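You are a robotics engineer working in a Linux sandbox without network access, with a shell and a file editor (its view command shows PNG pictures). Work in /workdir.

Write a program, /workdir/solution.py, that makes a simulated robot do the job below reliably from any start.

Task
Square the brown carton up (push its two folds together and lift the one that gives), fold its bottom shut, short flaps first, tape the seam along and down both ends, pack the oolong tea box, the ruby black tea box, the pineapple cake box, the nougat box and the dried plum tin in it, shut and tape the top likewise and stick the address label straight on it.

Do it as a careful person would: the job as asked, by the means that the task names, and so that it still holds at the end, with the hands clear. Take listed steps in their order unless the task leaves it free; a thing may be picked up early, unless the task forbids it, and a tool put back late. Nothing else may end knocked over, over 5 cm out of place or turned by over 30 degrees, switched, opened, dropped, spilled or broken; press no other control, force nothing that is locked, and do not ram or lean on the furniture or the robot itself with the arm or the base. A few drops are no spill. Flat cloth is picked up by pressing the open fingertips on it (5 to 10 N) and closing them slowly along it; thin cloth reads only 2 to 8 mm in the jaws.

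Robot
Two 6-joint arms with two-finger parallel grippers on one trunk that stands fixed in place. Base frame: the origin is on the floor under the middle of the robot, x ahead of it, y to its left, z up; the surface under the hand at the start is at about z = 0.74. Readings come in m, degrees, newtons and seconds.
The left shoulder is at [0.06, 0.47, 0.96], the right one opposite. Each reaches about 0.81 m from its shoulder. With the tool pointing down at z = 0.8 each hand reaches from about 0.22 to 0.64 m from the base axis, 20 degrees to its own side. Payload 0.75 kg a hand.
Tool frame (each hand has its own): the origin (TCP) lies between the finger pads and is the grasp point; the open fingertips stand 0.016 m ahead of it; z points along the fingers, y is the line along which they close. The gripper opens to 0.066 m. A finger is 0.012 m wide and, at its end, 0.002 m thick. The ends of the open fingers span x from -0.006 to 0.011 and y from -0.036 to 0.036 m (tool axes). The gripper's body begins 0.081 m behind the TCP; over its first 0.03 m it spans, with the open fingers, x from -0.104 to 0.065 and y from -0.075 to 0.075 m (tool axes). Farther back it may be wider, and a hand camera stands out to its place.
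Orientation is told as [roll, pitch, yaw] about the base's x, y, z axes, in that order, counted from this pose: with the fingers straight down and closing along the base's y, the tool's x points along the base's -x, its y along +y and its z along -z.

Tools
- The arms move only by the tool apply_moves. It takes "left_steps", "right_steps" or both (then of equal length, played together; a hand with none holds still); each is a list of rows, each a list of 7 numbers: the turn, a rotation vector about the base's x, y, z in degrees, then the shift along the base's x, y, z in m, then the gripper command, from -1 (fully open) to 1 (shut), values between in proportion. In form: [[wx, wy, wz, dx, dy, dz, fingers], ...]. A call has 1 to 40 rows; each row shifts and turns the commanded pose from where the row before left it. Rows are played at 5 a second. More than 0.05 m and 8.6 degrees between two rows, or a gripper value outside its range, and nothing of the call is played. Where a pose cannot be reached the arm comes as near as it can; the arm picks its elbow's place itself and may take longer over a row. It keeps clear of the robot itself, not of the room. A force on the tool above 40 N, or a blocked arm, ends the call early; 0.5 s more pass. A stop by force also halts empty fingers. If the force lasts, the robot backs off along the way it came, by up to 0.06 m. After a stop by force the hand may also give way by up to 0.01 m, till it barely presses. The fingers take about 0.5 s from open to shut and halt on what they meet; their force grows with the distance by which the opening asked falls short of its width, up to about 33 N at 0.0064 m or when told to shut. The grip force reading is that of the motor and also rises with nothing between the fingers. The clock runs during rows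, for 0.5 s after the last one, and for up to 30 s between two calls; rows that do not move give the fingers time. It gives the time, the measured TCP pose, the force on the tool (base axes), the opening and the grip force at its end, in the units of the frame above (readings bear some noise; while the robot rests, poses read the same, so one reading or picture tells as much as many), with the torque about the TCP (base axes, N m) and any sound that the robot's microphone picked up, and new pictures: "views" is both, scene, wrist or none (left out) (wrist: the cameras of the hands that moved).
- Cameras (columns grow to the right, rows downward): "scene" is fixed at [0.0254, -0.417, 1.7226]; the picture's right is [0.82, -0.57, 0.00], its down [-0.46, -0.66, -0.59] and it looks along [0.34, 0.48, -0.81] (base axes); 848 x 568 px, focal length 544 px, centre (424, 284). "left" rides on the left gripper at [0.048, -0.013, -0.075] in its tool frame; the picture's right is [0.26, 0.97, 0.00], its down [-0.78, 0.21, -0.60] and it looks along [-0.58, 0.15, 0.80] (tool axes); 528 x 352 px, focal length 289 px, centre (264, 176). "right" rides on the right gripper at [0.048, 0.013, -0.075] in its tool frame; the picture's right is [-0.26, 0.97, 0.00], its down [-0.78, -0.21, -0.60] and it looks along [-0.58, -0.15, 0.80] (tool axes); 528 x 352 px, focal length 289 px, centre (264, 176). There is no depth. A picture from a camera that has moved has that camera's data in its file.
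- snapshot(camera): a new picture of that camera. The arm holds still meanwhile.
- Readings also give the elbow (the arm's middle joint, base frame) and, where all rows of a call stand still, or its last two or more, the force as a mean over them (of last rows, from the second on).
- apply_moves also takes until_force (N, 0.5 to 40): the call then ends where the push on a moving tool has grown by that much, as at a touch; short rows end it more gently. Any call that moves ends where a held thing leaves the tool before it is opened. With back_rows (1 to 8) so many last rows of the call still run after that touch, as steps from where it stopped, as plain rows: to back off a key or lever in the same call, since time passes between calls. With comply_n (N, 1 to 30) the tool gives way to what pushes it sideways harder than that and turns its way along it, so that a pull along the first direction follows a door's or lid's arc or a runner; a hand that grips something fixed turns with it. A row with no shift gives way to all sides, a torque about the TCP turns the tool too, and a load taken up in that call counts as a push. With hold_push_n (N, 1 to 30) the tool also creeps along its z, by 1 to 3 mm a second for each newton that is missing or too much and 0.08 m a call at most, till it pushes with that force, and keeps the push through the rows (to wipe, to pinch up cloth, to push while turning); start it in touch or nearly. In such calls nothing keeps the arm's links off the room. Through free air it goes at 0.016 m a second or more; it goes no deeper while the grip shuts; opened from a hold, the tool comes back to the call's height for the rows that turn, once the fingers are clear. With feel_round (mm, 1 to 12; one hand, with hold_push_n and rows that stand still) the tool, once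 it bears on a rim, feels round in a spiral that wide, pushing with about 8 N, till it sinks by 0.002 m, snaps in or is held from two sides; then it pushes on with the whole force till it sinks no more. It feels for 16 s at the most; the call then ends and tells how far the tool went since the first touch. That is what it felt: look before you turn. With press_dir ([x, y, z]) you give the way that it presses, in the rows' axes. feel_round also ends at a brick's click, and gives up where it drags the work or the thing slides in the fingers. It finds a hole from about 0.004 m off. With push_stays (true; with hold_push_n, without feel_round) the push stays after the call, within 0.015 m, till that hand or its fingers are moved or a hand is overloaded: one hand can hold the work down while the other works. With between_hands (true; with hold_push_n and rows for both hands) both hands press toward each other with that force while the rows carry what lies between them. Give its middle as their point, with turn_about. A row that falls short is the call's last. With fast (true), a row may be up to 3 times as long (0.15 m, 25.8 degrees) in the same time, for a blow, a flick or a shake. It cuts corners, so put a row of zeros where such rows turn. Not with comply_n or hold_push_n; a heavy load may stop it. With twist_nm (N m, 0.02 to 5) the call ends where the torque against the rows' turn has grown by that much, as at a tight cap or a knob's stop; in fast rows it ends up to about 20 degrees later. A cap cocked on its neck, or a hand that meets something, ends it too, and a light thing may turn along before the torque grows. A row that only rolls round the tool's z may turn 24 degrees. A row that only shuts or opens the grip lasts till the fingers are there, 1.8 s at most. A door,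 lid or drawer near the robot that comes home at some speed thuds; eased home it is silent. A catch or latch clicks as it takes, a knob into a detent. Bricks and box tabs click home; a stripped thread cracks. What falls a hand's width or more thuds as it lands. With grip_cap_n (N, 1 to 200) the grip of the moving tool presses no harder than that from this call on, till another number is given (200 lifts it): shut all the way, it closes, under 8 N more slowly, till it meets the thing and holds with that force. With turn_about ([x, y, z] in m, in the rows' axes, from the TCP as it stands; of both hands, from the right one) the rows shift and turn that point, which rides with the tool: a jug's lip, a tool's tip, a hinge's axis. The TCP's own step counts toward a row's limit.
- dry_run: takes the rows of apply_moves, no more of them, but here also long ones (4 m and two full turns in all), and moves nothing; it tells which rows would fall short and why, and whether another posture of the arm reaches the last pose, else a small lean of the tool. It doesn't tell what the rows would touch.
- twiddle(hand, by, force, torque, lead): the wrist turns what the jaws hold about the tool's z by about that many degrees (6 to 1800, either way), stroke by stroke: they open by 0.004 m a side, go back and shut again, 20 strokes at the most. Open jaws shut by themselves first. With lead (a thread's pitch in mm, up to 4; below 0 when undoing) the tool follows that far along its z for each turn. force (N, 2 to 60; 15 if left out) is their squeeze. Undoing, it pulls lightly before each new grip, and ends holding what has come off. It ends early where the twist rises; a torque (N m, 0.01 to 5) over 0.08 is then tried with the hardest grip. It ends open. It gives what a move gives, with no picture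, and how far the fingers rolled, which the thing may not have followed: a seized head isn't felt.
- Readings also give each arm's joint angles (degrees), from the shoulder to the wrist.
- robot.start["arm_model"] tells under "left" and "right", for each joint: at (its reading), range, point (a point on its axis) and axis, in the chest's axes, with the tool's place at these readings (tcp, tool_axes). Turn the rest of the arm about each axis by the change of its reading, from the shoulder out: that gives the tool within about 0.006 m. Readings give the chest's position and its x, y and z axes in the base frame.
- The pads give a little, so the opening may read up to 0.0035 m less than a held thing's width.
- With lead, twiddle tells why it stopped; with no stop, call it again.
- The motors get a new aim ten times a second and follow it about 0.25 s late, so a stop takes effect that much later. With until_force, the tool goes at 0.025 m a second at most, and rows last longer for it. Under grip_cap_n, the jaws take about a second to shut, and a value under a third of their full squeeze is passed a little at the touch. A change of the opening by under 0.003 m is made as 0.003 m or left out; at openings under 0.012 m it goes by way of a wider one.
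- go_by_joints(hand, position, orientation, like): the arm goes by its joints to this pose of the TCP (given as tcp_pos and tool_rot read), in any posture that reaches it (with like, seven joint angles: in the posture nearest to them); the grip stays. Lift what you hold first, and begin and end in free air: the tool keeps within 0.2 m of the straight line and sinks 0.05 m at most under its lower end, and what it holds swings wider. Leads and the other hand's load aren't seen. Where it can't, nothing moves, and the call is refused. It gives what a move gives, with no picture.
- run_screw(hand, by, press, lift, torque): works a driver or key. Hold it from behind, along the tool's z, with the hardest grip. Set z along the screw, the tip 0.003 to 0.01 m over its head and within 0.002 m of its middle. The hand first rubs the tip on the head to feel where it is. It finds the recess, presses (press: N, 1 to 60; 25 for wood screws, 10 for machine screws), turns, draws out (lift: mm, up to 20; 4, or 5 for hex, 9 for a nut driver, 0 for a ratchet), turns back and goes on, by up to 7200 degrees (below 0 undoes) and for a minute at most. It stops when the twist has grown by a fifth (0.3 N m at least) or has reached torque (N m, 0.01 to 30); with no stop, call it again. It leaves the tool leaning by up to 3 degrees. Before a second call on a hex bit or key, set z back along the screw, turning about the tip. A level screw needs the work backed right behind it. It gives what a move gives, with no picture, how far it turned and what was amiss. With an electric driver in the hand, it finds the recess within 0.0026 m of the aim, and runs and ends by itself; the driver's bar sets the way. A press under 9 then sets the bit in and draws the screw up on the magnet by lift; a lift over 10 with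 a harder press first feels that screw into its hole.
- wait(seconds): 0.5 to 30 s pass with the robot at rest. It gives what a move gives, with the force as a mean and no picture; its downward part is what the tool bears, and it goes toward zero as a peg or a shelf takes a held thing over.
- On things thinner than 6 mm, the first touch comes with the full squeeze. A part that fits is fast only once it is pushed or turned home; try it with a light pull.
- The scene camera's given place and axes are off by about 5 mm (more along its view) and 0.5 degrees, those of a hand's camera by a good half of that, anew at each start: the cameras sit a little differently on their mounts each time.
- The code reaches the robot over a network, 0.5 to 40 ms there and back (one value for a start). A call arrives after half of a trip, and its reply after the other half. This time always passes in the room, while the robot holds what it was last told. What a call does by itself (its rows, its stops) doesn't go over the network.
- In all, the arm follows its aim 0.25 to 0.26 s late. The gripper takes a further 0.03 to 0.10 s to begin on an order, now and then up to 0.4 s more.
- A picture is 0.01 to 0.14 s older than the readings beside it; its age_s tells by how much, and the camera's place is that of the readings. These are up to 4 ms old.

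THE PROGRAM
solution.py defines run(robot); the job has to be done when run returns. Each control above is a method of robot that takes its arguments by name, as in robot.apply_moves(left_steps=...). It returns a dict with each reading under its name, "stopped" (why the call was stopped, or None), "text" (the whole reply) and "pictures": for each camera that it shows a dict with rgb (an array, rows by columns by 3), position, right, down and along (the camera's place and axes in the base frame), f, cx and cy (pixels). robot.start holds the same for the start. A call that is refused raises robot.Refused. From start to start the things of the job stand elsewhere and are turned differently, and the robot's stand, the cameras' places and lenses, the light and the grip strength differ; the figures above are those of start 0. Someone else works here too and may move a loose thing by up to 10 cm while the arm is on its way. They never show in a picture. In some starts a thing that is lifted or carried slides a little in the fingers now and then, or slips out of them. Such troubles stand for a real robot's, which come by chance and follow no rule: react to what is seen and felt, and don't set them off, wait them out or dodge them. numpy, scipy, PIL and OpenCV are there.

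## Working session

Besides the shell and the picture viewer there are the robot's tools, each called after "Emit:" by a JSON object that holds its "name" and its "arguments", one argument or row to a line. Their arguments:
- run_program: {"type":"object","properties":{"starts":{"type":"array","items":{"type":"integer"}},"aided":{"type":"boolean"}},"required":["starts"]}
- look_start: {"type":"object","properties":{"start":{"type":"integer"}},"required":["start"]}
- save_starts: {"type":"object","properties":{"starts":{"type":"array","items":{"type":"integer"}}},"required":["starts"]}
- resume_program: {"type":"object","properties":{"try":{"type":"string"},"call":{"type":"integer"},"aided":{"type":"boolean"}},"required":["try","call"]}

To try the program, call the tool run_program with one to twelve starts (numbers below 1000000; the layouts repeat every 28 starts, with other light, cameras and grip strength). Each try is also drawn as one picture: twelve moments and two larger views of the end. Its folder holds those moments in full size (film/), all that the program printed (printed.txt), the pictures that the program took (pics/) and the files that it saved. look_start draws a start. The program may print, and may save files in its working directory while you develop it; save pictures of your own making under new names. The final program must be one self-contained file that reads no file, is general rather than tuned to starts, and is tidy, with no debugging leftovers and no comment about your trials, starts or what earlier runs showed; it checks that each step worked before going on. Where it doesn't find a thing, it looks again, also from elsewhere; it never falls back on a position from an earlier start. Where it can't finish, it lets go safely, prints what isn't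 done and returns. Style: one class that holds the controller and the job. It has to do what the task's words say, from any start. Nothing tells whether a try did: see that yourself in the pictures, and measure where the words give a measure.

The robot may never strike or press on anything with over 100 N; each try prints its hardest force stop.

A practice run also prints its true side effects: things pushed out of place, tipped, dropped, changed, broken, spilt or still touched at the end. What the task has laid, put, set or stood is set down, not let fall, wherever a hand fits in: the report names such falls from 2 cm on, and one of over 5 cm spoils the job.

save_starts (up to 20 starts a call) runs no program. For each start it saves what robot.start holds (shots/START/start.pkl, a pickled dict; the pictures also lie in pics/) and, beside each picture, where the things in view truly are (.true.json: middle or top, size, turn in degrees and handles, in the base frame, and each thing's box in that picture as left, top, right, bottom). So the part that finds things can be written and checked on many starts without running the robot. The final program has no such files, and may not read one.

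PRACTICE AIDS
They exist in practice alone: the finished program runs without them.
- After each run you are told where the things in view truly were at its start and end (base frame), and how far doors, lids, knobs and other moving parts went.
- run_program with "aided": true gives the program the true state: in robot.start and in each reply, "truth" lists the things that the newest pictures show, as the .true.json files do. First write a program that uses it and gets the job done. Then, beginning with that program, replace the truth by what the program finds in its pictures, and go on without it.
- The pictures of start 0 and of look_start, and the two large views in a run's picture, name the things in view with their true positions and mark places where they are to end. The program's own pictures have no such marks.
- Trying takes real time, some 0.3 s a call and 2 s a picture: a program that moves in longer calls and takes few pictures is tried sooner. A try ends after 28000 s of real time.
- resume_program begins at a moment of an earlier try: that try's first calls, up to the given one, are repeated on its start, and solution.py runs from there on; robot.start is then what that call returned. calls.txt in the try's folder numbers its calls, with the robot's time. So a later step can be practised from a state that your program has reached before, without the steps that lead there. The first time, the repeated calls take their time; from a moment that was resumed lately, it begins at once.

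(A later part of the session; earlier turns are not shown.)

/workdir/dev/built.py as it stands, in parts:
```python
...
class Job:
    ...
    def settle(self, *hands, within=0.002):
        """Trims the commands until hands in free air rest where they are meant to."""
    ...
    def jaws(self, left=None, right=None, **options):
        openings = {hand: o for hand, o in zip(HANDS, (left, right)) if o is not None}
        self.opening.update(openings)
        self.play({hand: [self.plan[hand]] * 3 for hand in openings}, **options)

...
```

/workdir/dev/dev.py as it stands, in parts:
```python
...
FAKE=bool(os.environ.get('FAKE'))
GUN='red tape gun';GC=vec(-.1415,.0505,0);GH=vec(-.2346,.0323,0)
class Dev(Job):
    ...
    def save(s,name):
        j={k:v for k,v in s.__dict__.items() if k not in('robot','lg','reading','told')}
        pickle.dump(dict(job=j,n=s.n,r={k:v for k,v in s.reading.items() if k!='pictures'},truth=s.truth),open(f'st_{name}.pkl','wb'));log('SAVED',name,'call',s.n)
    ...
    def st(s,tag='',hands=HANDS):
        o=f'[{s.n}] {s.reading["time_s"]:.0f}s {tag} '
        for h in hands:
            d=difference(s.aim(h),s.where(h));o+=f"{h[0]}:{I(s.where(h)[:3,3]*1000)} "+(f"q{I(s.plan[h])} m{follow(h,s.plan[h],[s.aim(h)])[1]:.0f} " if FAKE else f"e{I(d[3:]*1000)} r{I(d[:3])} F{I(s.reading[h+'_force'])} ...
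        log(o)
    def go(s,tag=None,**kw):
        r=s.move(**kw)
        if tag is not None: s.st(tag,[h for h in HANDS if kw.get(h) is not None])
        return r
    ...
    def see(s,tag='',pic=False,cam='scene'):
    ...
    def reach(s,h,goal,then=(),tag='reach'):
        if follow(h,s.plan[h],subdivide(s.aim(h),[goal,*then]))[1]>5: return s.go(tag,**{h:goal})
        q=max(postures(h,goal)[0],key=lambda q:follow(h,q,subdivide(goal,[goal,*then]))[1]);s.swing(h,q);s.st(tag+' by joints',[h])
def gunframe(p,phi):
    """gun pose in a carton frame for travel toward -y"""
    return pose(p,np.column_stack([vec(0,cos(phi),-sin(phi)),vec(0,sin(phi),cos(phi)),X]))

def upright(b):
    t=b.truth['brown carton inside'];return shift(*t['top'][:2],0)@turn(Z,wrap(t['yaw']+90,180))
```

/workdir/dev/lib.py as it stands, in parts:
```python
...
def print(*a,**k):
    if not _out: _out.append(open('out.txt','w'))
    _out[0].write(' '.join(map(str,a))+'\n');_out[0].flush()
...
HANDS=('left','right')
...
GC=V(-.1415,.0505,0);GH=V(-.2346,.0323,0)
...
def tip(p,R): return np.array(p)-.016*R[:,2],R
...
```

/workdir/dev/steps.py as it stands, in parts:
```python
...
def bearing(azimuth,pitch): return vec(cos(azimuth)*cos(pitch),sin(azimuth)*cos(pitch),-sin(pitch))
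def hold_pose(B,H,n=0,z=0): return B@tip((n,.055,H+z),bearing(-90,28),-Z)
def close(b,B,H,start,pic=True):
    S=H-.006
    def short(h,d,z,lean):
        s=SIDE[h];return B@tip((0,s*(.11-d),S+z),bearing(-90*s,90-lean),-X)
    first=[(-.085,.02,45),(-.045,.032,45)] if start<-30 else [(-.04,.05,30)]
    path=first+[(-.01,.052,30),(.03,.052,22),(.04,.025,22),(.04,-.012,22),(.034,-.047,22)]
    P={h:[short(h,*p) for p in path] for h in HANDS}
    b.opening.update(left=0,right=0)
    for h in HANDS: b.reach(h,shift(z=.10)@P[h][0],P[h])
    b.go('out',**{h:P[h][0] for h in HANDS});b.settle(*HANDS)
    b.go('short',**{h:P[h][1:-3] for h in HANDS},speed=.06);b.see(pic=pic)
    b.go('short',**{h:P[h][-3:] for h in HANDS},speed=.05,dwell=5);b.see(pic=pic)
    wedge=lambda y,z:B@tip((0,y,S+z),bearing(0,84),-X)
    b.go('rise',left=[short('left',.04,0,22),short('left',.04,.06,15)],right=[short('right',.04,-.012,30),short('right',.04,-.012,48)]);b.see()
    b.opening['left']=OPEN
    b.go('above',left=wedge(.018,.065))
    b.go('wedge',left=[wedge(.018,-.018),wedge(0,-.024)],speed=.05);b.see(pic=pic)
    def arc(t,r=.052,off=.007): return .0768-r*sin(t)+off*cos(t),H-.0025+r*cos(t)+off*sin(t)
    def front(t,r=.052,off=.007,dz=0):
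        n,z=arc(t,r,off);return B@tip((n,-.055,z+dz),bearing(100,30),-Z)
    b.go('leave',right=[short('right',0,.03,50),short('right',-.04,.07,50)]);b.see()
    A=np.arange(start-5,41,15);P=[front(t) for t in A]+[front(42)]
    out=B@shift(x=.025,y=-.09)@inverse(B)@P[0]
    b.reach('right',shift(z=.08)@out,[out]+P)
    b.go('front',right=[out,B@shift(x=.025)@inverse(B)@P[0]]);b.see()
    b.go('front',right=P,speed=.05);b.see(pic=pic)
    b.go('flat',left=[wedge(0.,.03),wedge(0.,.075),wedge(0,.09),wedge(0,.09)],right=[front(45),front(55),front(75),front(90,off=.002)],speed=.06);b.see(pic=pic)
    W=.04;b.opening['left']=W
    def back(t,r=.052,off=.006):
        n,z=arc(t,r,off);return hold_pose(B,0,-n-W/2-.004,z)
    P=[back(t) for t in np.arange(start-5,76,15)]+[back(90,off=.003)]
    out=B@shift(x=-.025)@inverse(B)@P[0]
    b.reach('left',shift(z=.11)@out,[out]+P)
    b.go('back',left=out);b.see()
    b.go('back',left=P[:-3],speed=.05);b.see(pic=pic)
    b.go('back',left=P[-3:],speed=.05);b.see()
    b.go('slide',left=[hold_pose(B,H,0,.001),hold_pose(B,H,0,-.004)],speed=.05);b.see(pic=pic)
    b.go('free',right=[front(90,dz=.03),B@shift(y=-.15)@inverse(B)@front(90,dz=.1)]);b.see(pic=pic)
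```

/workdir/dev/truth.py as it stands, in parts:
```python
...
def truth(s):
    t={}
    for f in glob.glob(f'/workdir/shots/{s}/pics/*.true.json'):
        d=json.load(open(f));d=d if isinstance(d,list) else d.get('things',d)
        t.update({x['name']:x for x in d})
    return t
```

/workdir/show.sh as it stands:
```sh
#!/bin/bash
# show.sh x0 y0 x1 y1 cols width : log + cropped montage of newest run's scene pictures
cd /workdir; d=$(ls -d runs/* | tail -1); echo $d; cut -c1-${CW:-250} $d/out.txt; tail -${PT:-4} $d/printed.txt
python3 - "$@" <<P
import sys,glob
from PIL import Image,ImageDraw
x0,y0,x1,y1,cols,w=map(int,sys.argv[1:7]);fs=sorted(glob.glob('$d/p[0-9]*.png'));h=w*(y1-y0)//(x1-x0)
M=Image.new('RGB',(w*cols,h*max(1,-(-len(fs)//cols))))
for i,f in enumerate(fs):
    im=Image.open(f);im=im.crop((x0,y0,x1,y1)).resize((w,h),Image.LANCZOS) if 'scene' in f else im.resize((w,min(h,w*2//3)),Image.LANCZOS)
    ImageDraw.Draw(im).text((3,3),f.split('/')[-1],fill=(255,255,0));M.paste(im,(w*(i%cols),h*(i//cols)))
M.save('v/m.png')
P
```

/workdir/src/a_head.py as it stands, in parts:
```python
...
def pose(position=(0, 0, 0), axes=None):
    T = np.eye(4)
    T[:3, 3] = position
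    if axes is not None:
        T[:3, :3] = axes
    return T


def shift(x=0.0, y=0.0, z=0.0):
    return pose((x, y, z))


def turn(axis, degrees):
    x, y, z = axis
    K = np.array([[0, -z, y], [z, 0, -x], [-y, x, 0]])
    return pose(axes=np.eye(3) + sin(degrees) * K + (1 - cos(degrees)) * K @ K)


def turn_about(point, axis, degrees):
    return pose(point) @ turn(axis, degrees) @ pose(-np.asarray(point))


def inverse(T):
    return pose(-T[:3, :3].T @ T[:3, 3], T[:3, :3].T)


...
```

Emit:
{"name": "resume_program", "arguments": {
  "try": "049_start0",
  "call": 419,
  "aided": true
}}

```text
start 0: the program ran to its end; ended at 729 s after 35 calls; force stops 2, the hardest at 42 N; side effects: parcel is still touched; parcel front top is still touched; picture: runs/050_start0/film.png
truly, at the start (base frame, m): brown carton middle [0.47, 0.155, 0.742], turned -90.0 degrees; oolong tea box middle [0.555, 0.452, 0.766], turned -92.0 degrees; brown carton inside top [0.425, 0.155, 0.818], turned -90.0 degrees; ruby black tea box middle [0.551, 0.358, 0.766], turned -92.0 degrees; pineapple cake box middle [0.442, 0.456, 0.764], turned -92.0 degrees; nougat box middle [0.438, 0.362, 0.764], turned -92.0 degrees; dried plum tin middle [0.343, 0.413, 0.766], turned -92.0 degrees; address label middle [0.419, -0.387, 0.815], turned -91.0 degrees; label feeder middle [0.445, -0.388, 0.777], turned -91.0 degrees; white parts board middle [0.455, 0.409, 0.743], turned -92.0 degrees; brown carton left bottom flap middle [0.385, 0.19, 0.748], turned to 0.0 degrees (shut 90.0, open 0.0); brown carton front bottom flap middle [0.381, 0.155, 0.742], turned to 0.0 degrees (shut 90.0, open 0.0); brown carton left wall middle [0.47, 0.19, 0.748], turned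 to 2.0 degrees (shut 90.0, open 0.0); red tape gun middle [0.492, -0.218, 0.769], turned 3.0 degrees; brown carton left top flap middle [0.555, 0.19, 0.748], turned to 0.0 degrees (shut 90.0, open 0.0); brown carton front top flap middle [0.559, 0.155, 0.742], turned to 0.0 degrees (shut 90.0, open 0.0)
truly, at the end (base frame, m): brown carton middle [0.429, -0.17, 0.898], turned -120.0 degrees; oolong tea box middle [0.385, -0.209, 0.866], turned 150.0 degrees; ruby black tea box middle [0.444, -0.108, 0.862], turned -29.0 degrees; nougat box middle [0.343, -0.122, 0.832], turned 147.0 degrees; dried plum tin middle [0.375, -0.045, 0.832], turned -31.0 degrees; address label middle [0.419, -0.387, 0.815], turned -91.0 degrees; brown carton front top flap middle [0.409, -0.155, 0.983], turned to -5.5 degrees (shut 90.0, open 0.0); brown carton right top flap middle [0.313, -0.188, 0.931], turned to 73.2 degrees (shut 90.0, open 0.0); brown carton front bottom flap middle [0.411, -0.161, 0.838], turned to 90.0 degrees (shut 90.0, open 0.0); brown carton right wall middle [0.309, -0.23, 0.877], turned to 89.9 degrees (shut 90.0, open 0.0); brown carton right bottom flap middle [0.341, -0.206, 0.831], turned to 89.7 degrees (shut 90.0, open 0.0); brown carton left top flap middle [0.389, -0.058, 0.926], turned to 73.5 degrees (shut 90.0, open 0.0); brown carton left wall middle [0.422, -0.037, 0.87], turned to 89.9 degrees (shut 90.0, open 0.0); brown carton back bottom flap middle [0.347, -0.125, 0.813], turned to 90.0 degrees (shut 90.0, open 0.0); brown carton left bottom flap middle [0.415, -0.078, 0.827], turned to 89.7 degrees (shut 90.0, open 0.0); brown carton back top flap middle [0.275, -0.078, 0.932], turned to -8.6 degrees (shut 90.0, open 0.0)
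truly, parts that move: brown carton left bottom flap turns from 90 (shut) to 0 (open) degrees: 0 at the start, 0 to 89.9 on the way, 89.7 at the end; brown carton front bottom flap turns from 90 (shut) to 0 (open) degrees: 0 at the start, 0 to 90.2 on the way, 90 at the end; brown carton left wall turns from 90 (shut) to 0 (open) degrees: 2 at the start, 2 to 89.9 on the way, 89.9 at the end; brown carton left top flap turns from 90 (shut) to 0 (open) degrees: 0 at the start, -55.4 to 133.4 on the way, 73.5 at the end; brown carton front top flap turns from 90 (shut) to 0 (open) degrees: 0 at the start, -56.5 to 33 on the way, -5.5 at the end; brown carton right top flap turns from 90 (shut) to 0 (open) degrees: -53.9 at the start, -53.9 to 133.7 on the way, 73.2 at the end; brown carton right wall turns from 90 (shut) to 0 (open) degrees: 89.9 at the start, 89.9 to 89.9 on the way, 89.9 at the end; brown carton back top flap turns from 90 (shut) to 0 (open) degrees: -56.9 at the start, -69.4 to 9.5 on the way, -8.6 at the end
```

```bash
cd /workdir && ./show.sh 200 100 600 400 4 340
```

```text
runs/050_start0
       carton(417,40,792,-92,90) Ktf=-57 ftf=-56 lbf=90 ltf=-55 rtf=-54 
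[421] 676s reach l:(352,249,970) e(3,0,0) r(0,0,0) F(-3,1,-1) w0 
[422] 680s reach by joints r:(333,-162,968) e(-3,1,-2) r(0,0,0) F(1,1,2) w0 
[423] 682s out l:(351,249,870) e(1,0,0) r(0,0,0) F(1,0,2) w0 r:(331,-163,868) e(-4,1,-2) r(0,0,0) F(1,0,2) w0 
[426] 686s short l:(347,131,905) e(2,2,-1) r(0,0,0) F(-4,6,0) w0 r:(344,-48,905) e(5,-5,0) r(0,0,-1) F(-4,-6,0) w0 
       ltf=31 rbf=90 rtf=33 
[428] 690s short l:(348,116,821) e(3,-9,14) r(-2,-1,0) F(-1,-5,19) w0 r:(345,-34,818) e(5,5,11) r(1,-1,-1) F(1,4,13) w0 
       fbf=90 ltf=133 rtf=134 
[430] 692s rise l:(346,116,914) e(1,-1,0) r(0,0,0) F(0,1,-4) w0 r:(343,-38,841) e(4,1,3) r(0,0,0) F(0,2,4) w0 
       Kbf=90 ltf=74 rtf=107 
[432] 693s above l:(343,62,920) e(1,1,0) r(0,0,0) F(-4,5,-1) w66 
[433] 696s wedge l:(342,43,833) e(1,0,2) r(0,0,0) F(-3,6,0) w66 
       ltf=108 
[435] 698s leave r:(337,-120,921) e(0,-1,1) r(0,0,0) F(3,4,-1) w0 
       rtf=102 
[437] 702s reach r:(488,-124,953) e(1,-5,0) r(-1,0,0) F(-6,-2,0) w0 
[438] 704s front r:(492,-34,875) e(2,-4,3) r(0,0,0) F(-6,-4,1) w0 
[440] 708s front r:(394,-30,898) e(7,-4,2) r(0,0,0) F(8,3,-2) w0 
       carton(414,36,792,-93,90) ftf=33 tin(307,125,766,-4,0) nougat(300,43,761,173,0) tea(382,-16,766,177,0) tea(390,100,766,-3,0) 
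[442] 711s flat l:(340,40,947) e(-1,-3,2) r(0,0,0) F(-1,1,-3) w66 r:(371,-27,858) e(6,-2,4) r(0,0,0) F(3,-1,4) w0 
       carton(374,33,792,-103,90) ftf=10 ltf=75 rtf=75 tin(284,137,766,-13,0) nougat(263,58,760,164,0) tea(335,-14,766,167,0) tea(361,99,766,-13,0) 
[444] 716s reach l:(170,115,984) e(1,-2,1) r(0,0,0) F(2,-4,0) w40 
[445] 717s back l:(170,115,875) e(1,-2,2) r(0,-1,0) F(1,-1,4) w40 
       carton(370,32,798,-104,93) Ktf=-69 ftf=7 rtf=73 tin(282,137,767,-14,3) nougat(261,59,761,163,3) tea(332,-15,769,166,3) tea(359,98,771,-13,3) 
[447] 721s back l:(266,109,897) e(-8,-4,3) r(0,0,-2) F(-11,5,7) w41 
       carton(375,26,792,-106,90) Ktf=10 tin(291,136,766,-16,0) nougat(266,58,760,161,0) tea(333,-19,766,164,0) tea(366,93,766,-16,0) 
  [449] !! stopped in row 6 (left hand): the force on the tool passed its limit at 42 N (the readings are from after the stop); the commanded pose is now the measured one
[449] 724s back l:(282,104,877) e(0,0,0) r(0,0,0) F(-1,4,4) w41 
       carton(389,14,792,-112,90) tin(316,131,766,-22,0) nougat(283,56,760,155,0) tea(342,-27,766,158,0) tea(386,82,766,-22,0) 
  [451] !! stopped in row 8 (left hand): the force on the tool passed its limit at 40 N (the readings are from after the stop); the commanded pose is now the measured one
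[451] 726s slide l:(328,101,871) e(0,0,0) r(0,0,0) F(-2,2,2) w39 
       carton(421,-13,792,-123,90) Ktf=5 ltf=80 tin(372,117,766,-33,0) nougat(325,49,760,144,0) tea(367,-43,766,147,0) tea(431,54,766,-33,0) 
[453] 728s free r:(403,-204,957) e(44,-28,-3) r(-1,-1,-5) F(5,2,-7) w0 
       carton(429,-170,898,-120,108) Ktf=-9 ftf=-6 ltf=74 tin(375,-45,832,-31,18) nougat(343,-122,832,147,18) tea(385,-209,866,150,18) tea(444,-108,862,-29,18) 
SAVED closed call 454
```

View /workdir/v/m.png

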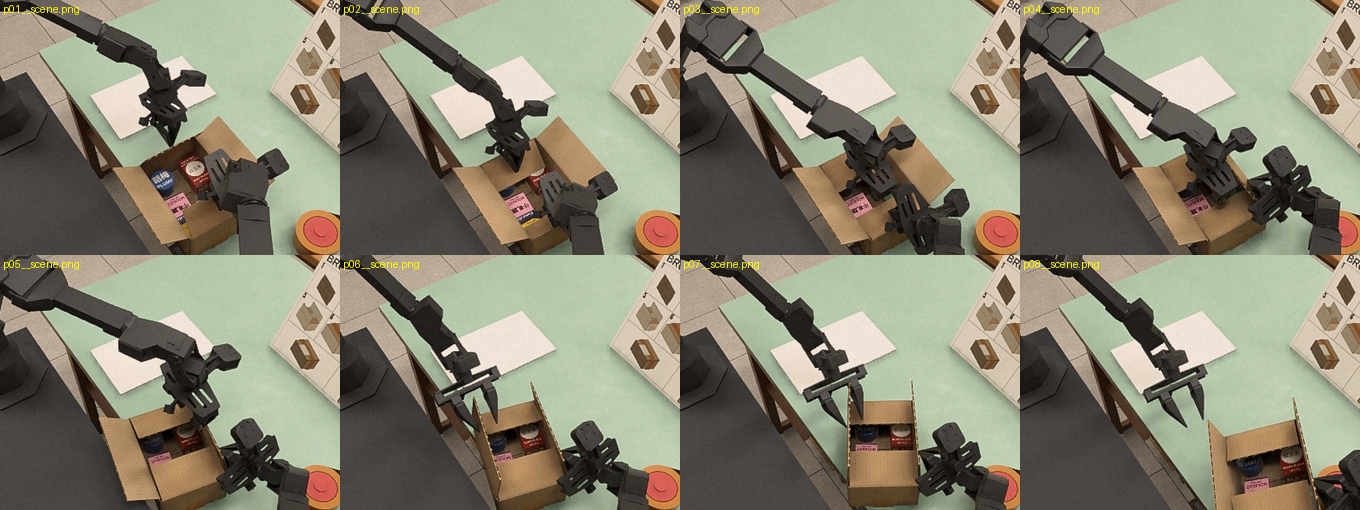

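```bash
cd /workdir && python3 - <<'E'
s=open('dev/steps.py').read()
s=s[:s.index('def close(')]+'''def close(b,B,H,start,pic=True):
    S=H-.006
    def short(h,d,z,lean):
        s=SIDE[h];return B@tip((0,s*(.11-d),S+z),bearing(-90*s,90-lean),-X)
    first=[(-.085,.02,45),(-.045,.032,45)] if start<-30 else [(-.04,.05,30)]
    path=first+[(-.01,.052,30),(.03,.052,22),(.04,.025,22),(.04,-.012,22),(.036,-.04,22)]
    P={h:[short(h,*p) for p in path] for h in HANDS}
    b.opening.update(left=0,right=0)
    for h in HANDS: b.reach(h,shift(z=.10)@P[h][0],P[h])
    b.go('out',**{h:P[h][0] for h in HANDS});b.settle(*HANDS)
    b.go('short',**{h:P[h][1:] for h in HANDS},speed=.06,dwell=5);b.see()
    wedge=lambda y,z:B@tip((.035,y,S+z),bearing(-90,85),-X)
    b.go('rise',left=[short('left',.04,0,22),short('left',.04,.06,15)],right=[short('right',.04,-.012,30),short('right',.04,-.012,48)]);b.see()
    b.opening['left']=OPEN
    b.go('above',left=wedge(.018,.065))
    b.go('wedge',left=[wedge(.018,-.016),wedge(0,-.02)],speed=.05);b.see(pic=pic)
    def arc(t,r=.052,off=.007): return .0768-r*sin(t)+off*cos(t),H-.0025+r*cos(t)+off*sin(t)
    def front(t,r=.05,off=.006,dz=0):
        n,z=arc(t,r,off);return B@tip((-n,-.06,z+dz),bearing(70,30),-Z)@turn(Z,ROLL)@shift(y=-.011*np.sign(ROLL))
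    b.go('leave',right=[short('right',0,.03,50),short('right',-.04,.07,50)]);b.see()
    P=[front(t) for t in np.arange(start-10,76,15)]+[front(90,off=-.005)]
    out=B@shift(x=-.03,y=-.09)@inverse(B)@P[0];b.opening['right']=.02
    b.reach('right',shift(z=.08)@out,[out]+P)
    b.go('front',right=[out,B@shift(x=-.03)@inverse(B)@P[0]]);b.see()
    b.go('front',right=P[:-3],speed=.05);b.see(pic=pic)
    b.go('flat',right=P[-3:],speed=.05);b.see(pic=pic)
    b.go('unwedge',left=wedge(0,.11));b.see()
    W=.04;b.opening['left']=W
    def back(t,r=.052,off=.006):
        n,z=arc(t,r,off);return hold_pose(B,0,n+W/2+.004,z)
    P=[back(t) for t in np.arange(start-10,76,15)]+[back(90,off=.003)]
    out=B@shift(x=.03)@inverse(B)@P[0]
    b.reach('left',shift(z=.11)@out,[out]+P)
    b.go('back',left=out);b.see()
    b.go('back',left=P[:-3],speed=.05);b.see(pic=pic)
    b.go('back',left=P[-3:],speed=.05);b.see()
    b.go('slide',left=[hold_pose(B,H,0,.001),hold_pose(B,H,0,-.004)],speed=.05);b.see(pic=pic)
    b.go('free',right=[front(90,dz=.03),B@shift(y=-.15)@inverse(B)@front(90,dz=.1)]);b.see(pic=pic)
ROLL=-45
'''
open('dev/steps.py','w').write(s)
E
python3 - <<'E'
import sys;sys.path.insert(0,'/workdir/dev')
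from steps import *
for R in(45,-45):
    T=tip((0,0,0),bearing(70,30),-Z)@turn(Z,R);print(R,T[:3,1],T[:3,0])
E
python3 dev/fake.py 049_start0 419 2>&1 | cut -c1-150
```

```text
45 [-0.5435  0.5741  0.6124] [-0.7854 -0.0904 -0.6124]
-45 [-0.7854 -0.0904 -0.6124] [ 0.5435 -0.5741 -0.6124]
[421] 672s reach l:(355,246,964) q(-15,-3,123,-52,61,15) m55 
[422] 672s reach by joints r:(334,-161,970) q(32,0,120,55,46,-1) m58 
[423] 672s out l:(352,248,858) q(-15,11,130,-65,50,36) m48 r:(335,-162,870) q(32,13,127,75,38,-28) m51 
[427] 672s short l:(349,129,806) q(-43,25,109,-30,35,-18) m45 r:(343,-36,816) q(52,33,94,21,37,39) m37 
[429] 672s rise l:(352,123,928) q(-46,16,98,-13,56,-38) m54 r:(341,-39,839) q(46,28,110,86,30,-27) m42 
[431] 672s above l:(386,71,921) q(-51,32,70,-3,74,-48) m38 
[432] 672s wedge l:(387,51,836) q(-52,41,72,-4,64,-49) m29 
[434] 672s leave r:(338,-119,933) q(36,10,121,74,39,-19) m57 
[436] 672s reach by joints r:(167,-112,950) q(78,-11,149,25,-20,-64) m29 
[437] 672s front r:(171,-18,866) q(81,18,134,21,-33,-56) m44 
[439] 672s front r:(280,-22,895) q(62,17,127,-13,-24,-36) m51 
[441] 672s flat r:(304,-23,848) q(58,26,125,-16,-32,-36) m44 
[443] 672s unwedge l:(384,55,988) q(-52,34,58,-3,84,-50) m36 
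[445] 672s reach l:(525,114,983) q(-22,35,74,-67,64,99) m35 
[446] 672s back l:(525,113,869) q(-22,45,78,-75,59,114) m25 
[448] 672s back l:(416,109,912) q(-27,27,107,-85,53,126) m43 
[450] 672s back l:(392,109,855) q(-28,30,112,-92,52,137) m38 
[452] 672s slide l:(348,106,856) q(-32,26,123,-100,51,145) m30 
[454] 672s free r:(293,-178,960) q(38,-11,146,-67,-28,3) m32 
SAVED closed call 455
```

```bash
cd /workdir && sed -i 's/^ROLL=-45/ROLL=45/; s/@shift(y=-.011\*np.sign(ROLL))/@shift(y=.011)/' dev/steps.py && python3 dev/fake.py 049_start0 419 2>&1 | cut -c1-150 | tail -10
```

```text
[439] 672s front r:(283,-15,909) q(62,15,125,-15,-21,56) m53 
[441] 672s flat r:(306,-16,862) q(59,25,123,-17,-29,56) m45 
[443] 672s unwedge l:(384,55,988) q(-52,34,58,-3,84,-50) m36 
[445] 672s reach l:(525,114,983) q(-22,35,74,-67,64,99) m35 
[446] 672s back l:(525,113,869) q(-22,45,78,-75,59,114) m25 
[448] 672s back l:(416,109,912) q(-27,27,107,-85,53,126) m43 
[450] 672s back l:(392,109,855) q(-28,30,112,-92,52,137) m38 
[452] 672s slide l:(348,106,856) q(-32,26,123,-100,51,145) m30 
[454] 672s free r:(296,-171,974) q(39,-12,144,-72,-26,100) m34 
SAVED closed call 455
```

Emit:
{"name": "resume_program", "arguments": {
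  "try": "049_start0",
  "call": 419,
  "aided": true
}}

```text
start 0: the program ran to its end; ended at 725 s after 34 calls; force stops 0; side effects: parcel back top is still touched; parcel front top is still touched; picture: runs/051_start0/film.png
truly, at the start (base frame, m): brown carton middle [0.47, 0.155, 0.742], turned -90.0 degrees; oolong tea box middle [0.555, 0.452, 0.766], turned -92.0 degrees; brown carton inside top [0.425, 0.155, 0.818], turned -90.0 degrees; ruby black tea box middle [0.551, 0.358, 0.766], turned -92.0 degrees; pineapple cake box middle [0.442, 0.456, 0.764], turned -92.0 degrees; nougat box middle [0.438, 0.362, 0.764], turned -92.0 degrees; dried plum tin middle [0.343, 0.413, 0.766], turned -92.0 degrees; address label middle [0.419, -0.387, 0.815], turned -91.0 degrees; label feeder middle [0.445, -0.388, 0.777], turned -91.0 degrees; white parts board middle [0.455, 0.409, 0.743], turned -92.0 degrees; brown carton left bottom flap middle [0.385, 0.19, 0.748], turned to 0.0 degrees (shut 90.0, open 0.0); brown carton front bottom flap middle [0.381, 0.155, 0.742], turned to 0.0 degrees (shut 90.0, open 0.0); brown carton left wall middle [0.47, 0.19, 0.748], turned to 2.0 degrees (shut 90.0, open 0.0); red tape gun middle [0.492, -0.218, 0.769], turned 3.0 degrees; brown carton left top flap middle [0.555, 0.19, 0.748], turned to 0.0 degrees (shut 90.0, open 0.0); brown carton front top flap middle [0.559, 0.155, 0.742], turned to 0.0 degrees (shut 90.0, open 0.0)
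truly, at the end (base frame, m): brown carton middle [0.408, 0.05, 0.792], turned -86.0 degrees; address label middle [0.419, -0.387, 0.815], turned -91.0 degrees; brown carton left top flap middle [0.326, 0.117, 0.839], turned to 90.0 degrees (shut 90.0, open 0.0); brown carton front top flap middle [0.37, 0.047, 0.843], turned to 90.3 degrees (shut 90.0, open 0.0); brown carton back top flap middle [0.293, 0.041, 0.843], turned to 89.9 degrees (shut 90.0, open 0.0); brown carton back wall middle [0.255, 0.038, 0.792], turned to 90.0 degrees (shut 90.0, open 0.0); brown carton right top flap middle [0.337, -0.029, 0.839], turned to 90.0 degrees (shut 90.0, open 0.0); brown carton right wall middle [0.34, -0.068, 0.792], turned to 90.0 degrees (shut 90.0, open 0.0); red tape gun middle [0.485, -0.207, 0.769], turned 10.0 degrees; label feeder middle [0.445, -0.388, 0.777], turned -91.0 degrees; white parts board middle [0.455, 0.409, 0.743], turned -92.0 degrees
truly, parts that move: brown carton left bottom flap turns from 90 (shut) to 0 (open) degrees: 0 at the start, 0 to 89.8 on the way, 89.7 at the end; brown carton front bottom flap turns from 90 (shut) to 0 (open) degrees: 0 at the start, 0 to 90.1 on the way, 90 at the end; brown carton left wall turns from 90 (shut) to 0 (open) degrees: 2 at the start, 2 to 90 on the way, 90 at the end; brown carton left top flap turns from 90 (shut) to 0 (open) degrees: 0 at the start, -55.4 to 133.8 on the way, 90 at the end; brown carton front top flap turns from 90 (shut) to 0 (open) degrees: 0 at the start, -67.3 to 90.3 on the way, 90.3 at the end; brown carton right top flap turns from 90 (shut) to 0 (open) degrees: -53.8 at the start, -53.8 to 134 on the way, 90 at the end; brown carton right wall turns from 90 (shut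) to 0 (open) degrees: 89.9 at the start, 89.9 to 90 on the way, 90 at the end; brown carton back top flap turns from 90 (shut) to 0 (open) degrees: -56.7 at the start, -56.7 to 90.8 on the way, 89.9 at the end
```

```bash
cd /workdir && ./show.sh 200 100 600 400 3 400
```

```text
runs/051_start0
       carton(417,40,792,-92,90) Ktf=-57 ftf=-56 lbf=90 ltf=-55 rtf=-54 
[421] 676s reach l:(352,249,970) e(3,0,0) r(0,0,0) F(-3,1,-1) w0 
[422] 680s reach by joints r:(332,-162,957) e(-3,1,-14) r(-1,2,0) F(2,2,-1) w0 
[423] 682s out l:(351,249,870) e(1,0,0) r(0,0,0) F(1,0,2) w0 r:(331,-163,868) e(-4,0,-2) r(0,0,0) F(1,0,2) w0 
[425] 688s short l:(346,117,822) e(1,-5,8) r(-1,-1,0) F(0,-3,13) w0 r:(342,-34,818) e(3,3,5) r(1,0,0) F(2,2,7) w0 
       fbf=90 ltf=134 rtf=134 
[427] 690s rise l:(345,119,917) e(0,2,2) r(0,0,0) F(0,0,-3) w0 r:(340,-37,840) e(1,1,2) r(1,0,0) F(1,0,6) w0 
       ltf=73 rtf=109 
[429] 691s above l:(378,62,921) e(-1,1,1) r(0,0,0) F(-4,6,-1) w66 
[430] 694s wedge l:(379,41,836) e(1,-2,1) r(0,0,0) F(-5,6,1) w66 
       ltf=108 
[432] 696s leave r:(340,-119,919) e(3,0,0) r(0,0,0) F(3,3,-2) w0 
       rtf=97 
[434] 698s reach by joints r:(170,-107,954) e(0,0,-1) r(0,0,0) F(1,4,-1) w0 
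[435] 700s front r:(173,-17,876) e(0,-1,1) r(0,0,0) F(1,-3,2) w20 
[437] 704s front r:(274,-18,902) e(-4,2,0) r(0,0,1) F(-5,-4,2) w20 
       Ktf=28 
[439] 706s flat r:(300,-17,866) e(-1,5,12) r(1,-1,0) F(-5,-7,11) w19 
       Ktf=91 
[441] 708s unwedge l:(376,42,965) e(-1,-1,0) r(0,0,0) F(1,0,-3) w66 
       carton(417,46,792,-90,90) ltf=90 rtf=90 tin(305,128,766,0,0) nougat(302,46,761,177,0) tea(388,108,766,1,0) 
[443] 712s reach l:(523,105,979) e(0,0,0) r(0,0,0) F(-6,1,0) w40 
[444] 714s back l:(530,108,876) e(7,4,7) r(-1,0,1) F(5,0,5) w39 
       carton(416,48,792,-89,90) ftf=-67 tin(303,128,766,1,0) 
[446] 718s back l:(419,108,921) e(5,0,25) r(-2,0,1) F(0,5,15) w41 
       carton(405,53,792,-84,90) ftf=18 tin(286,123,766,6,0) nougat(292,42,760,-177,0) tea(371,112,766,6,0) 
[448] 720s back l:(395,107,864) e(4,-2,9) r(-1,0,1) F(2,-1,8) w40 
       carton(408,50,792,-86,90) ftf=88 tin(291,123,766,4,0) nougat(295,42,760,-179,0) tea(376,109,766,5,0) 
[450] 722s slide l:(350,107,862) e(8,-4,12) r(-2,-2,0) F(-1,2,12) w40 
       ftf=90 
[452] 725s free r:(294,-170,963) e(-1,1,-2) r(0,0,0) F(2,3,-2) w20 
SAVED closed call 453
```

View /workdir/v/m.png

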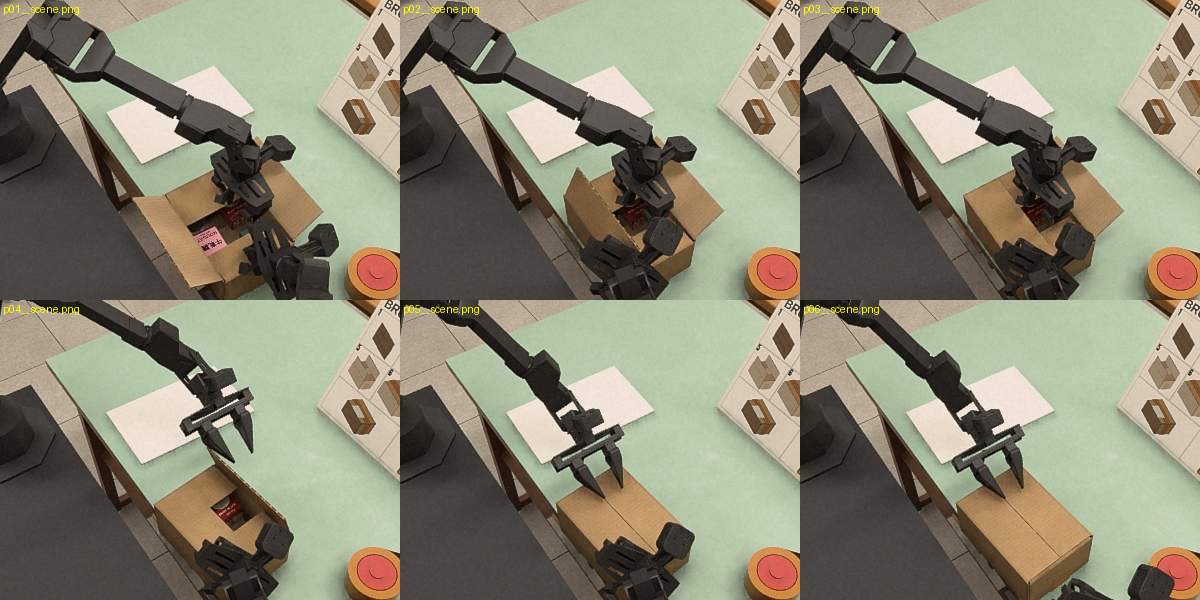

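```bash
cd /workdir && python3 - <<'E'
s=open('dev/steps.py').read()
s=s.replace("def hold_pose(B,H,n=0,z=0): return B@tip((n,.055,H+z),bearing(-90,28),-Z)","def hold_pose(B,H,n=0,z=0,az=0): return B@tip((n,.06,H+z),bearing(-90-az,28),-Z)")
s=s.replace("hold_pose(B,0,n+W/2+.004,z)","hold_pose(B,0,n+W/2+.003,z,18 if t<70 else 9*(t<85))")
s=s.replace("out=B@shift(x=.03)@inverse(B)@P[0]\n    b.reach('left'","out=B@shift(x=.02,y=.02)@inverse(B)@P[0]\n    b.reach('left'")
s+='''
def boxnow(b,H,fake):
    if FAKE: return fake
    t=b.truth['brown carton'];B=turn(Z,t['yaw']+90);c=vec(*t['centre'])+.0768*B[:3,0]*(1 if H>.9 else -1)
    return shift(c[0],c[1],0)@B
def slip(g,p):
    w=g[:3,2];p0=np.degrees(np.arcsin(g[1,0]));a=turn(w,1)@g
    return turn(w,(p-p0)*np.sign(a[1,0]-g[1,0]))@g
def beta_of(g): return np.degrees(np.arctan2(-g[0,0],g[2,0]))
def take_gun(b):
    t=b.truth[GUN];home=pose(t['centre'])@turn(Z,t['yaw'])@pose(-GC);b.home=home
    pick=home@pose(GH+(.01,0,0))@turn(Y,-48)@DOWN
    b.opening['right']=OPEN
    b.reach('right',shift(-.03,0,.11)@pick,[pick,shift(.1,0,.25)@pick])
    b.go(right=shift(-.02,0,.03)@pick);b.settle('right')
    b.go('down',right=pick,speed=.05);b.jaws(right=0,grip_cap_n=200);b.st('grip',['right'])
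    g=inverse(pick)@home;b.gin=g;b.armed=1
    nose=(0.008,0,-.029)
    def lay(bank,be,dz=0): return shift(z=dz)@home@turn_about(nose,Y,90-bank)@inverse(turn(Y,42-be)@g)
    b.go('raise',right=[lay(k,k-48) for k in(75,60,45,32)]+[lay(32,-16,.05)],speed=.08);
    if FAKE: b.gin=turn(Y,58)@g
    b.see()
    be=beta_of(b.gin)
    if be>-23: b.go('tilt',right=b.aim('right')@turn(Y,-(be+26)),spin=15)
    if FAKE: b.gin=turn(Y,68)@g
    b.see()
def put_gun(b):
    g=b.gin;be=beta_of(g);nose=(0.008,0,-.029);home=b.home
    def lay(bank,be1,dz=0): return shift(z=dz)@home@turn_about(nose,Y,90-bank)@inverse(turn(Y,be-be1)@slip(g,0))
    b.go('hang',right=[lay(25,be,.06)]);b.see()
    b.go('lay',right=[lay(25+65*k,be+(42-be)*k,.002) for k in(0,.25,.5,.75,1)],speed=.07);b.see()
    b.jaws(right=OPEN);b.go('off',right=[shift(-.02,0,.10)@b.aim('right')],speed=.08);b.armed=0;b.see()
def tape(b,B,H,place,back):
    R=.012;b.B=B
    g0=slip(b.gin,0)
    G=lambda y,z,phi,p:b.B@gunframe((0,y,z),phi)@inverse(slip(g0,p))
    b.go('over',right=[G(-.2,H+.06,70,0),G(.005,H+.04,50,0)]);b.see()
    g0=slip(b.gin,0)
    b.go('tack',right=[G(.005,H+.025,50,0),G(.005,H+R-.015,50,0),G(-.085,H+R-.015,50,0)],speed=.04);b.see()
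    b.go('snap',right=[G(-.09,H+.03,50,0),G(-.23,H+.06,50,0)],speed=.06);b.see()
    b.go('lift',left=shift(z=.07)@b.aim('left'),speed=.05);b.see(pic=True)
    push=lambda B,y,z:B@tip((0,y,H+z),bearing(-90,35),-Z)
    b.opening['left']=OPEN
    b.go('behind',left=[push(B,L+.03,.05),push(B,L+.025,-.05)],right=shift(y=-.06)@b.aim('right'))
    b.go('push',left=[push(B,L+.006,-.05),push(place,L+.004,-.05)],speed=.05);b.see()
    b.go('off',left=[push(place,L+.025,-.05),push(place,L+.04,.06)]);b.see(pic=True)
    B=b.B=boxnow(b,H,place)
    hold=lambda z:B@tip((-.055,.06,z),bearing(-35,35),-Z)@turn(Z,HROLL)@shift(y=.011*np.sign(HROLL))
    b.opening['left']=.02
    b.reach('left',hold(H+.05),[hold(H)]);b.go('hold',left=hold(H-.009),speed=.03);b.see();b.save('hold')
    b.go('over',right=[G(0,H+.05,45,0),G(L+.035,H+.04,45,0)]);b.see();g0=slip(b.gin,0)
    b.go('over',right=[G(L+.032,H,50,0),G(L+.03,H-.037,68,0)]);b.see(pic=True)
    b.go('in',right=G(L+R-.012,H-.037,82,6.5),speed=.02,spin=5);b.see()
    b.go('up',right=G(L+R-.012,H-.005,72,6.5),speed=.02);b.see()
    b.go('corner',right=[G(L+R-.008,H+.008,60,6.5),G(L-.005,H+R+.002,50,6.5),G(L-.012,H+R-.01,50,6.5)],speed=.02,spin=15);b.see()
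    b.go('top',right=[G(0,H+R-.011,45,6.5),G(-L-.01,H+R-.011,35,6.5)],speed=.04);b.see(pic=True)
    b.go('corner',right=[G(-L-R-.012,H+R-.011,35,6.5),G(-L-R-.008,H-.012,35,6.5)],speed=.03);b.see()
    b.go('wall',right=[G(-L-R+.004,H-.012,35,6.5),G(-L-R+.012,H-.015,35,-6.5)],speed=.02,spin=6);b.see()
    b.go('down',right=G(-L-R+.012,H-.045,35,-6.5),speed=.02);b.see(pic=True)
    b.go('cut',right=G(-L-R+.010,H-.045,58,-6.5),spin=10);b.see()
    b.go('back',right=G(-L-R+.0,H-.045,40,-6.5),spin=15)
    b.go('lift',left=[shift(-.03,.05,.06)@b.aim('left'),shift(-.03,.3,.12)@b.aim('left')])
    b.go('push',right=G(-L-R+back,H-.045,40,-6.5),speed=.05);b.see()
    b.go('away',right=[G(-L-R+back-.04,H-.045,40,-6.5),G(-L-R+back-.06,H+.04,50,0)],speed=.08);b.see(pic=True)
HROLL=45
'''
open('dev/steps.py','w').write(s)
E
cat > solution.py <<'E'
import sys; sys.path.insert(0,'/workdir/dev')
from steps import *
def run(robot):
    b=Dev(robot,'049_start0/st_packed');b.see();H=.845
    B=upright(b);close(b,B,H,-55,pic=False);b.save('closed')
    B=boxnow(b,H,B);take_gun(b);b.save('armed')
    tape(b,B,H,shift(B[0,3],-.145,0),.14);b.save('taped');put_gun(b);b.save('home')
E
python3 dev/fake.py 049_start0 419 2>&1 | cut -c1-150 | tail -n +12
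```

```text
built.Trouble: the right hand cannot reach
[421] 672s reach l:(355,246,964) q(-15,-3,123,-52,61,15) m55 
[422] 672s reach by joints r:(334,-161,970) q(32,0,120,55,46,-1) m58 
[423] 672s out l:(352,248,858) q(-15,11,130,-65,50,36) m48 r:(335,-162,870) q(32,13,127,75,38,-28) m51 
[427] 672s short l:(349,129,806) q(-43,25,109,-30,35,-18) m45 r:(343,-36,816) q(52,33,94,21,37,39) m37 
[429] 672s rise l:(352,123,928) q(-46,16,98,-13,56,-38) m54 r:(341,-39,839) q(46,28,110,86,30,-27) m42 
[431] 672s above l:(386,71,921) q(-51,32,70,-3,74,-48) m38 
[432] 672s wedge l:(387,51,836) q(-52,41,72,-4,64,-49) m29 
[434] 672s leave r:(338,-119,933) q(36,10,121,74,39,-19) m57 
[436] 672s reach by joints r:(170,-106,964) q(77,-12,147,30,-16,21) m31 
[437] 672s front r:(173,-11,880) q(81,16,132,22,-30,32) m46 
[439] 672s front r:(283,-15,909) q(62,15,125,-15,-21,56) m53 
[441] 672s flat r:(306,-16,862) q(59,25,123,-17,-29,56) m45 
[443] 672s unwedge l:(384,55,988) q(-52,34,58,-3,84,-50) m36 
[445] 672s reach l:(518,142,982) q(-19,44,57,-62,86,101) m26 
[446] 672s back l:(519,141,868) q(-19,53,63,-64,79,114) m17 
[448] 672s back l:(419,117,913) q(-24,35,92,-69,70,122) m35 
[450] 672s back l:(394,113,871) q(-28,30,113,-92,53,137) m38 
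[452] 672s slide l:(348,111,856) q(-31,26,123,-100,51,145) m30 
[454] 672s free r:(296,-171,974) q(39,-12,144,-72,-26,100) m34 
SAVED closed call 455
[456] 672s reach r:(379,-236,883) q(50,5,138,83,-29,-53) m40 
[461] 672s down r:(409,-238,771) q(46,30,134,48,-36,-16) m40 
[462] 672s grip r:(409,-238,771) q(46,30,134,48,-36,-16) m40 
[463] 672s raise r:(539,-216,1027) q(34,12,98,142,-30,-129) m33 
[465] 672s tilt r:(534,-214,1020) q(36,11,106,110,-23,-97) m59 
SAVED armed call 466
[467] 672s over r:(337,-66,1084) q(57,-3,102,172,-35,-107) m3 
```

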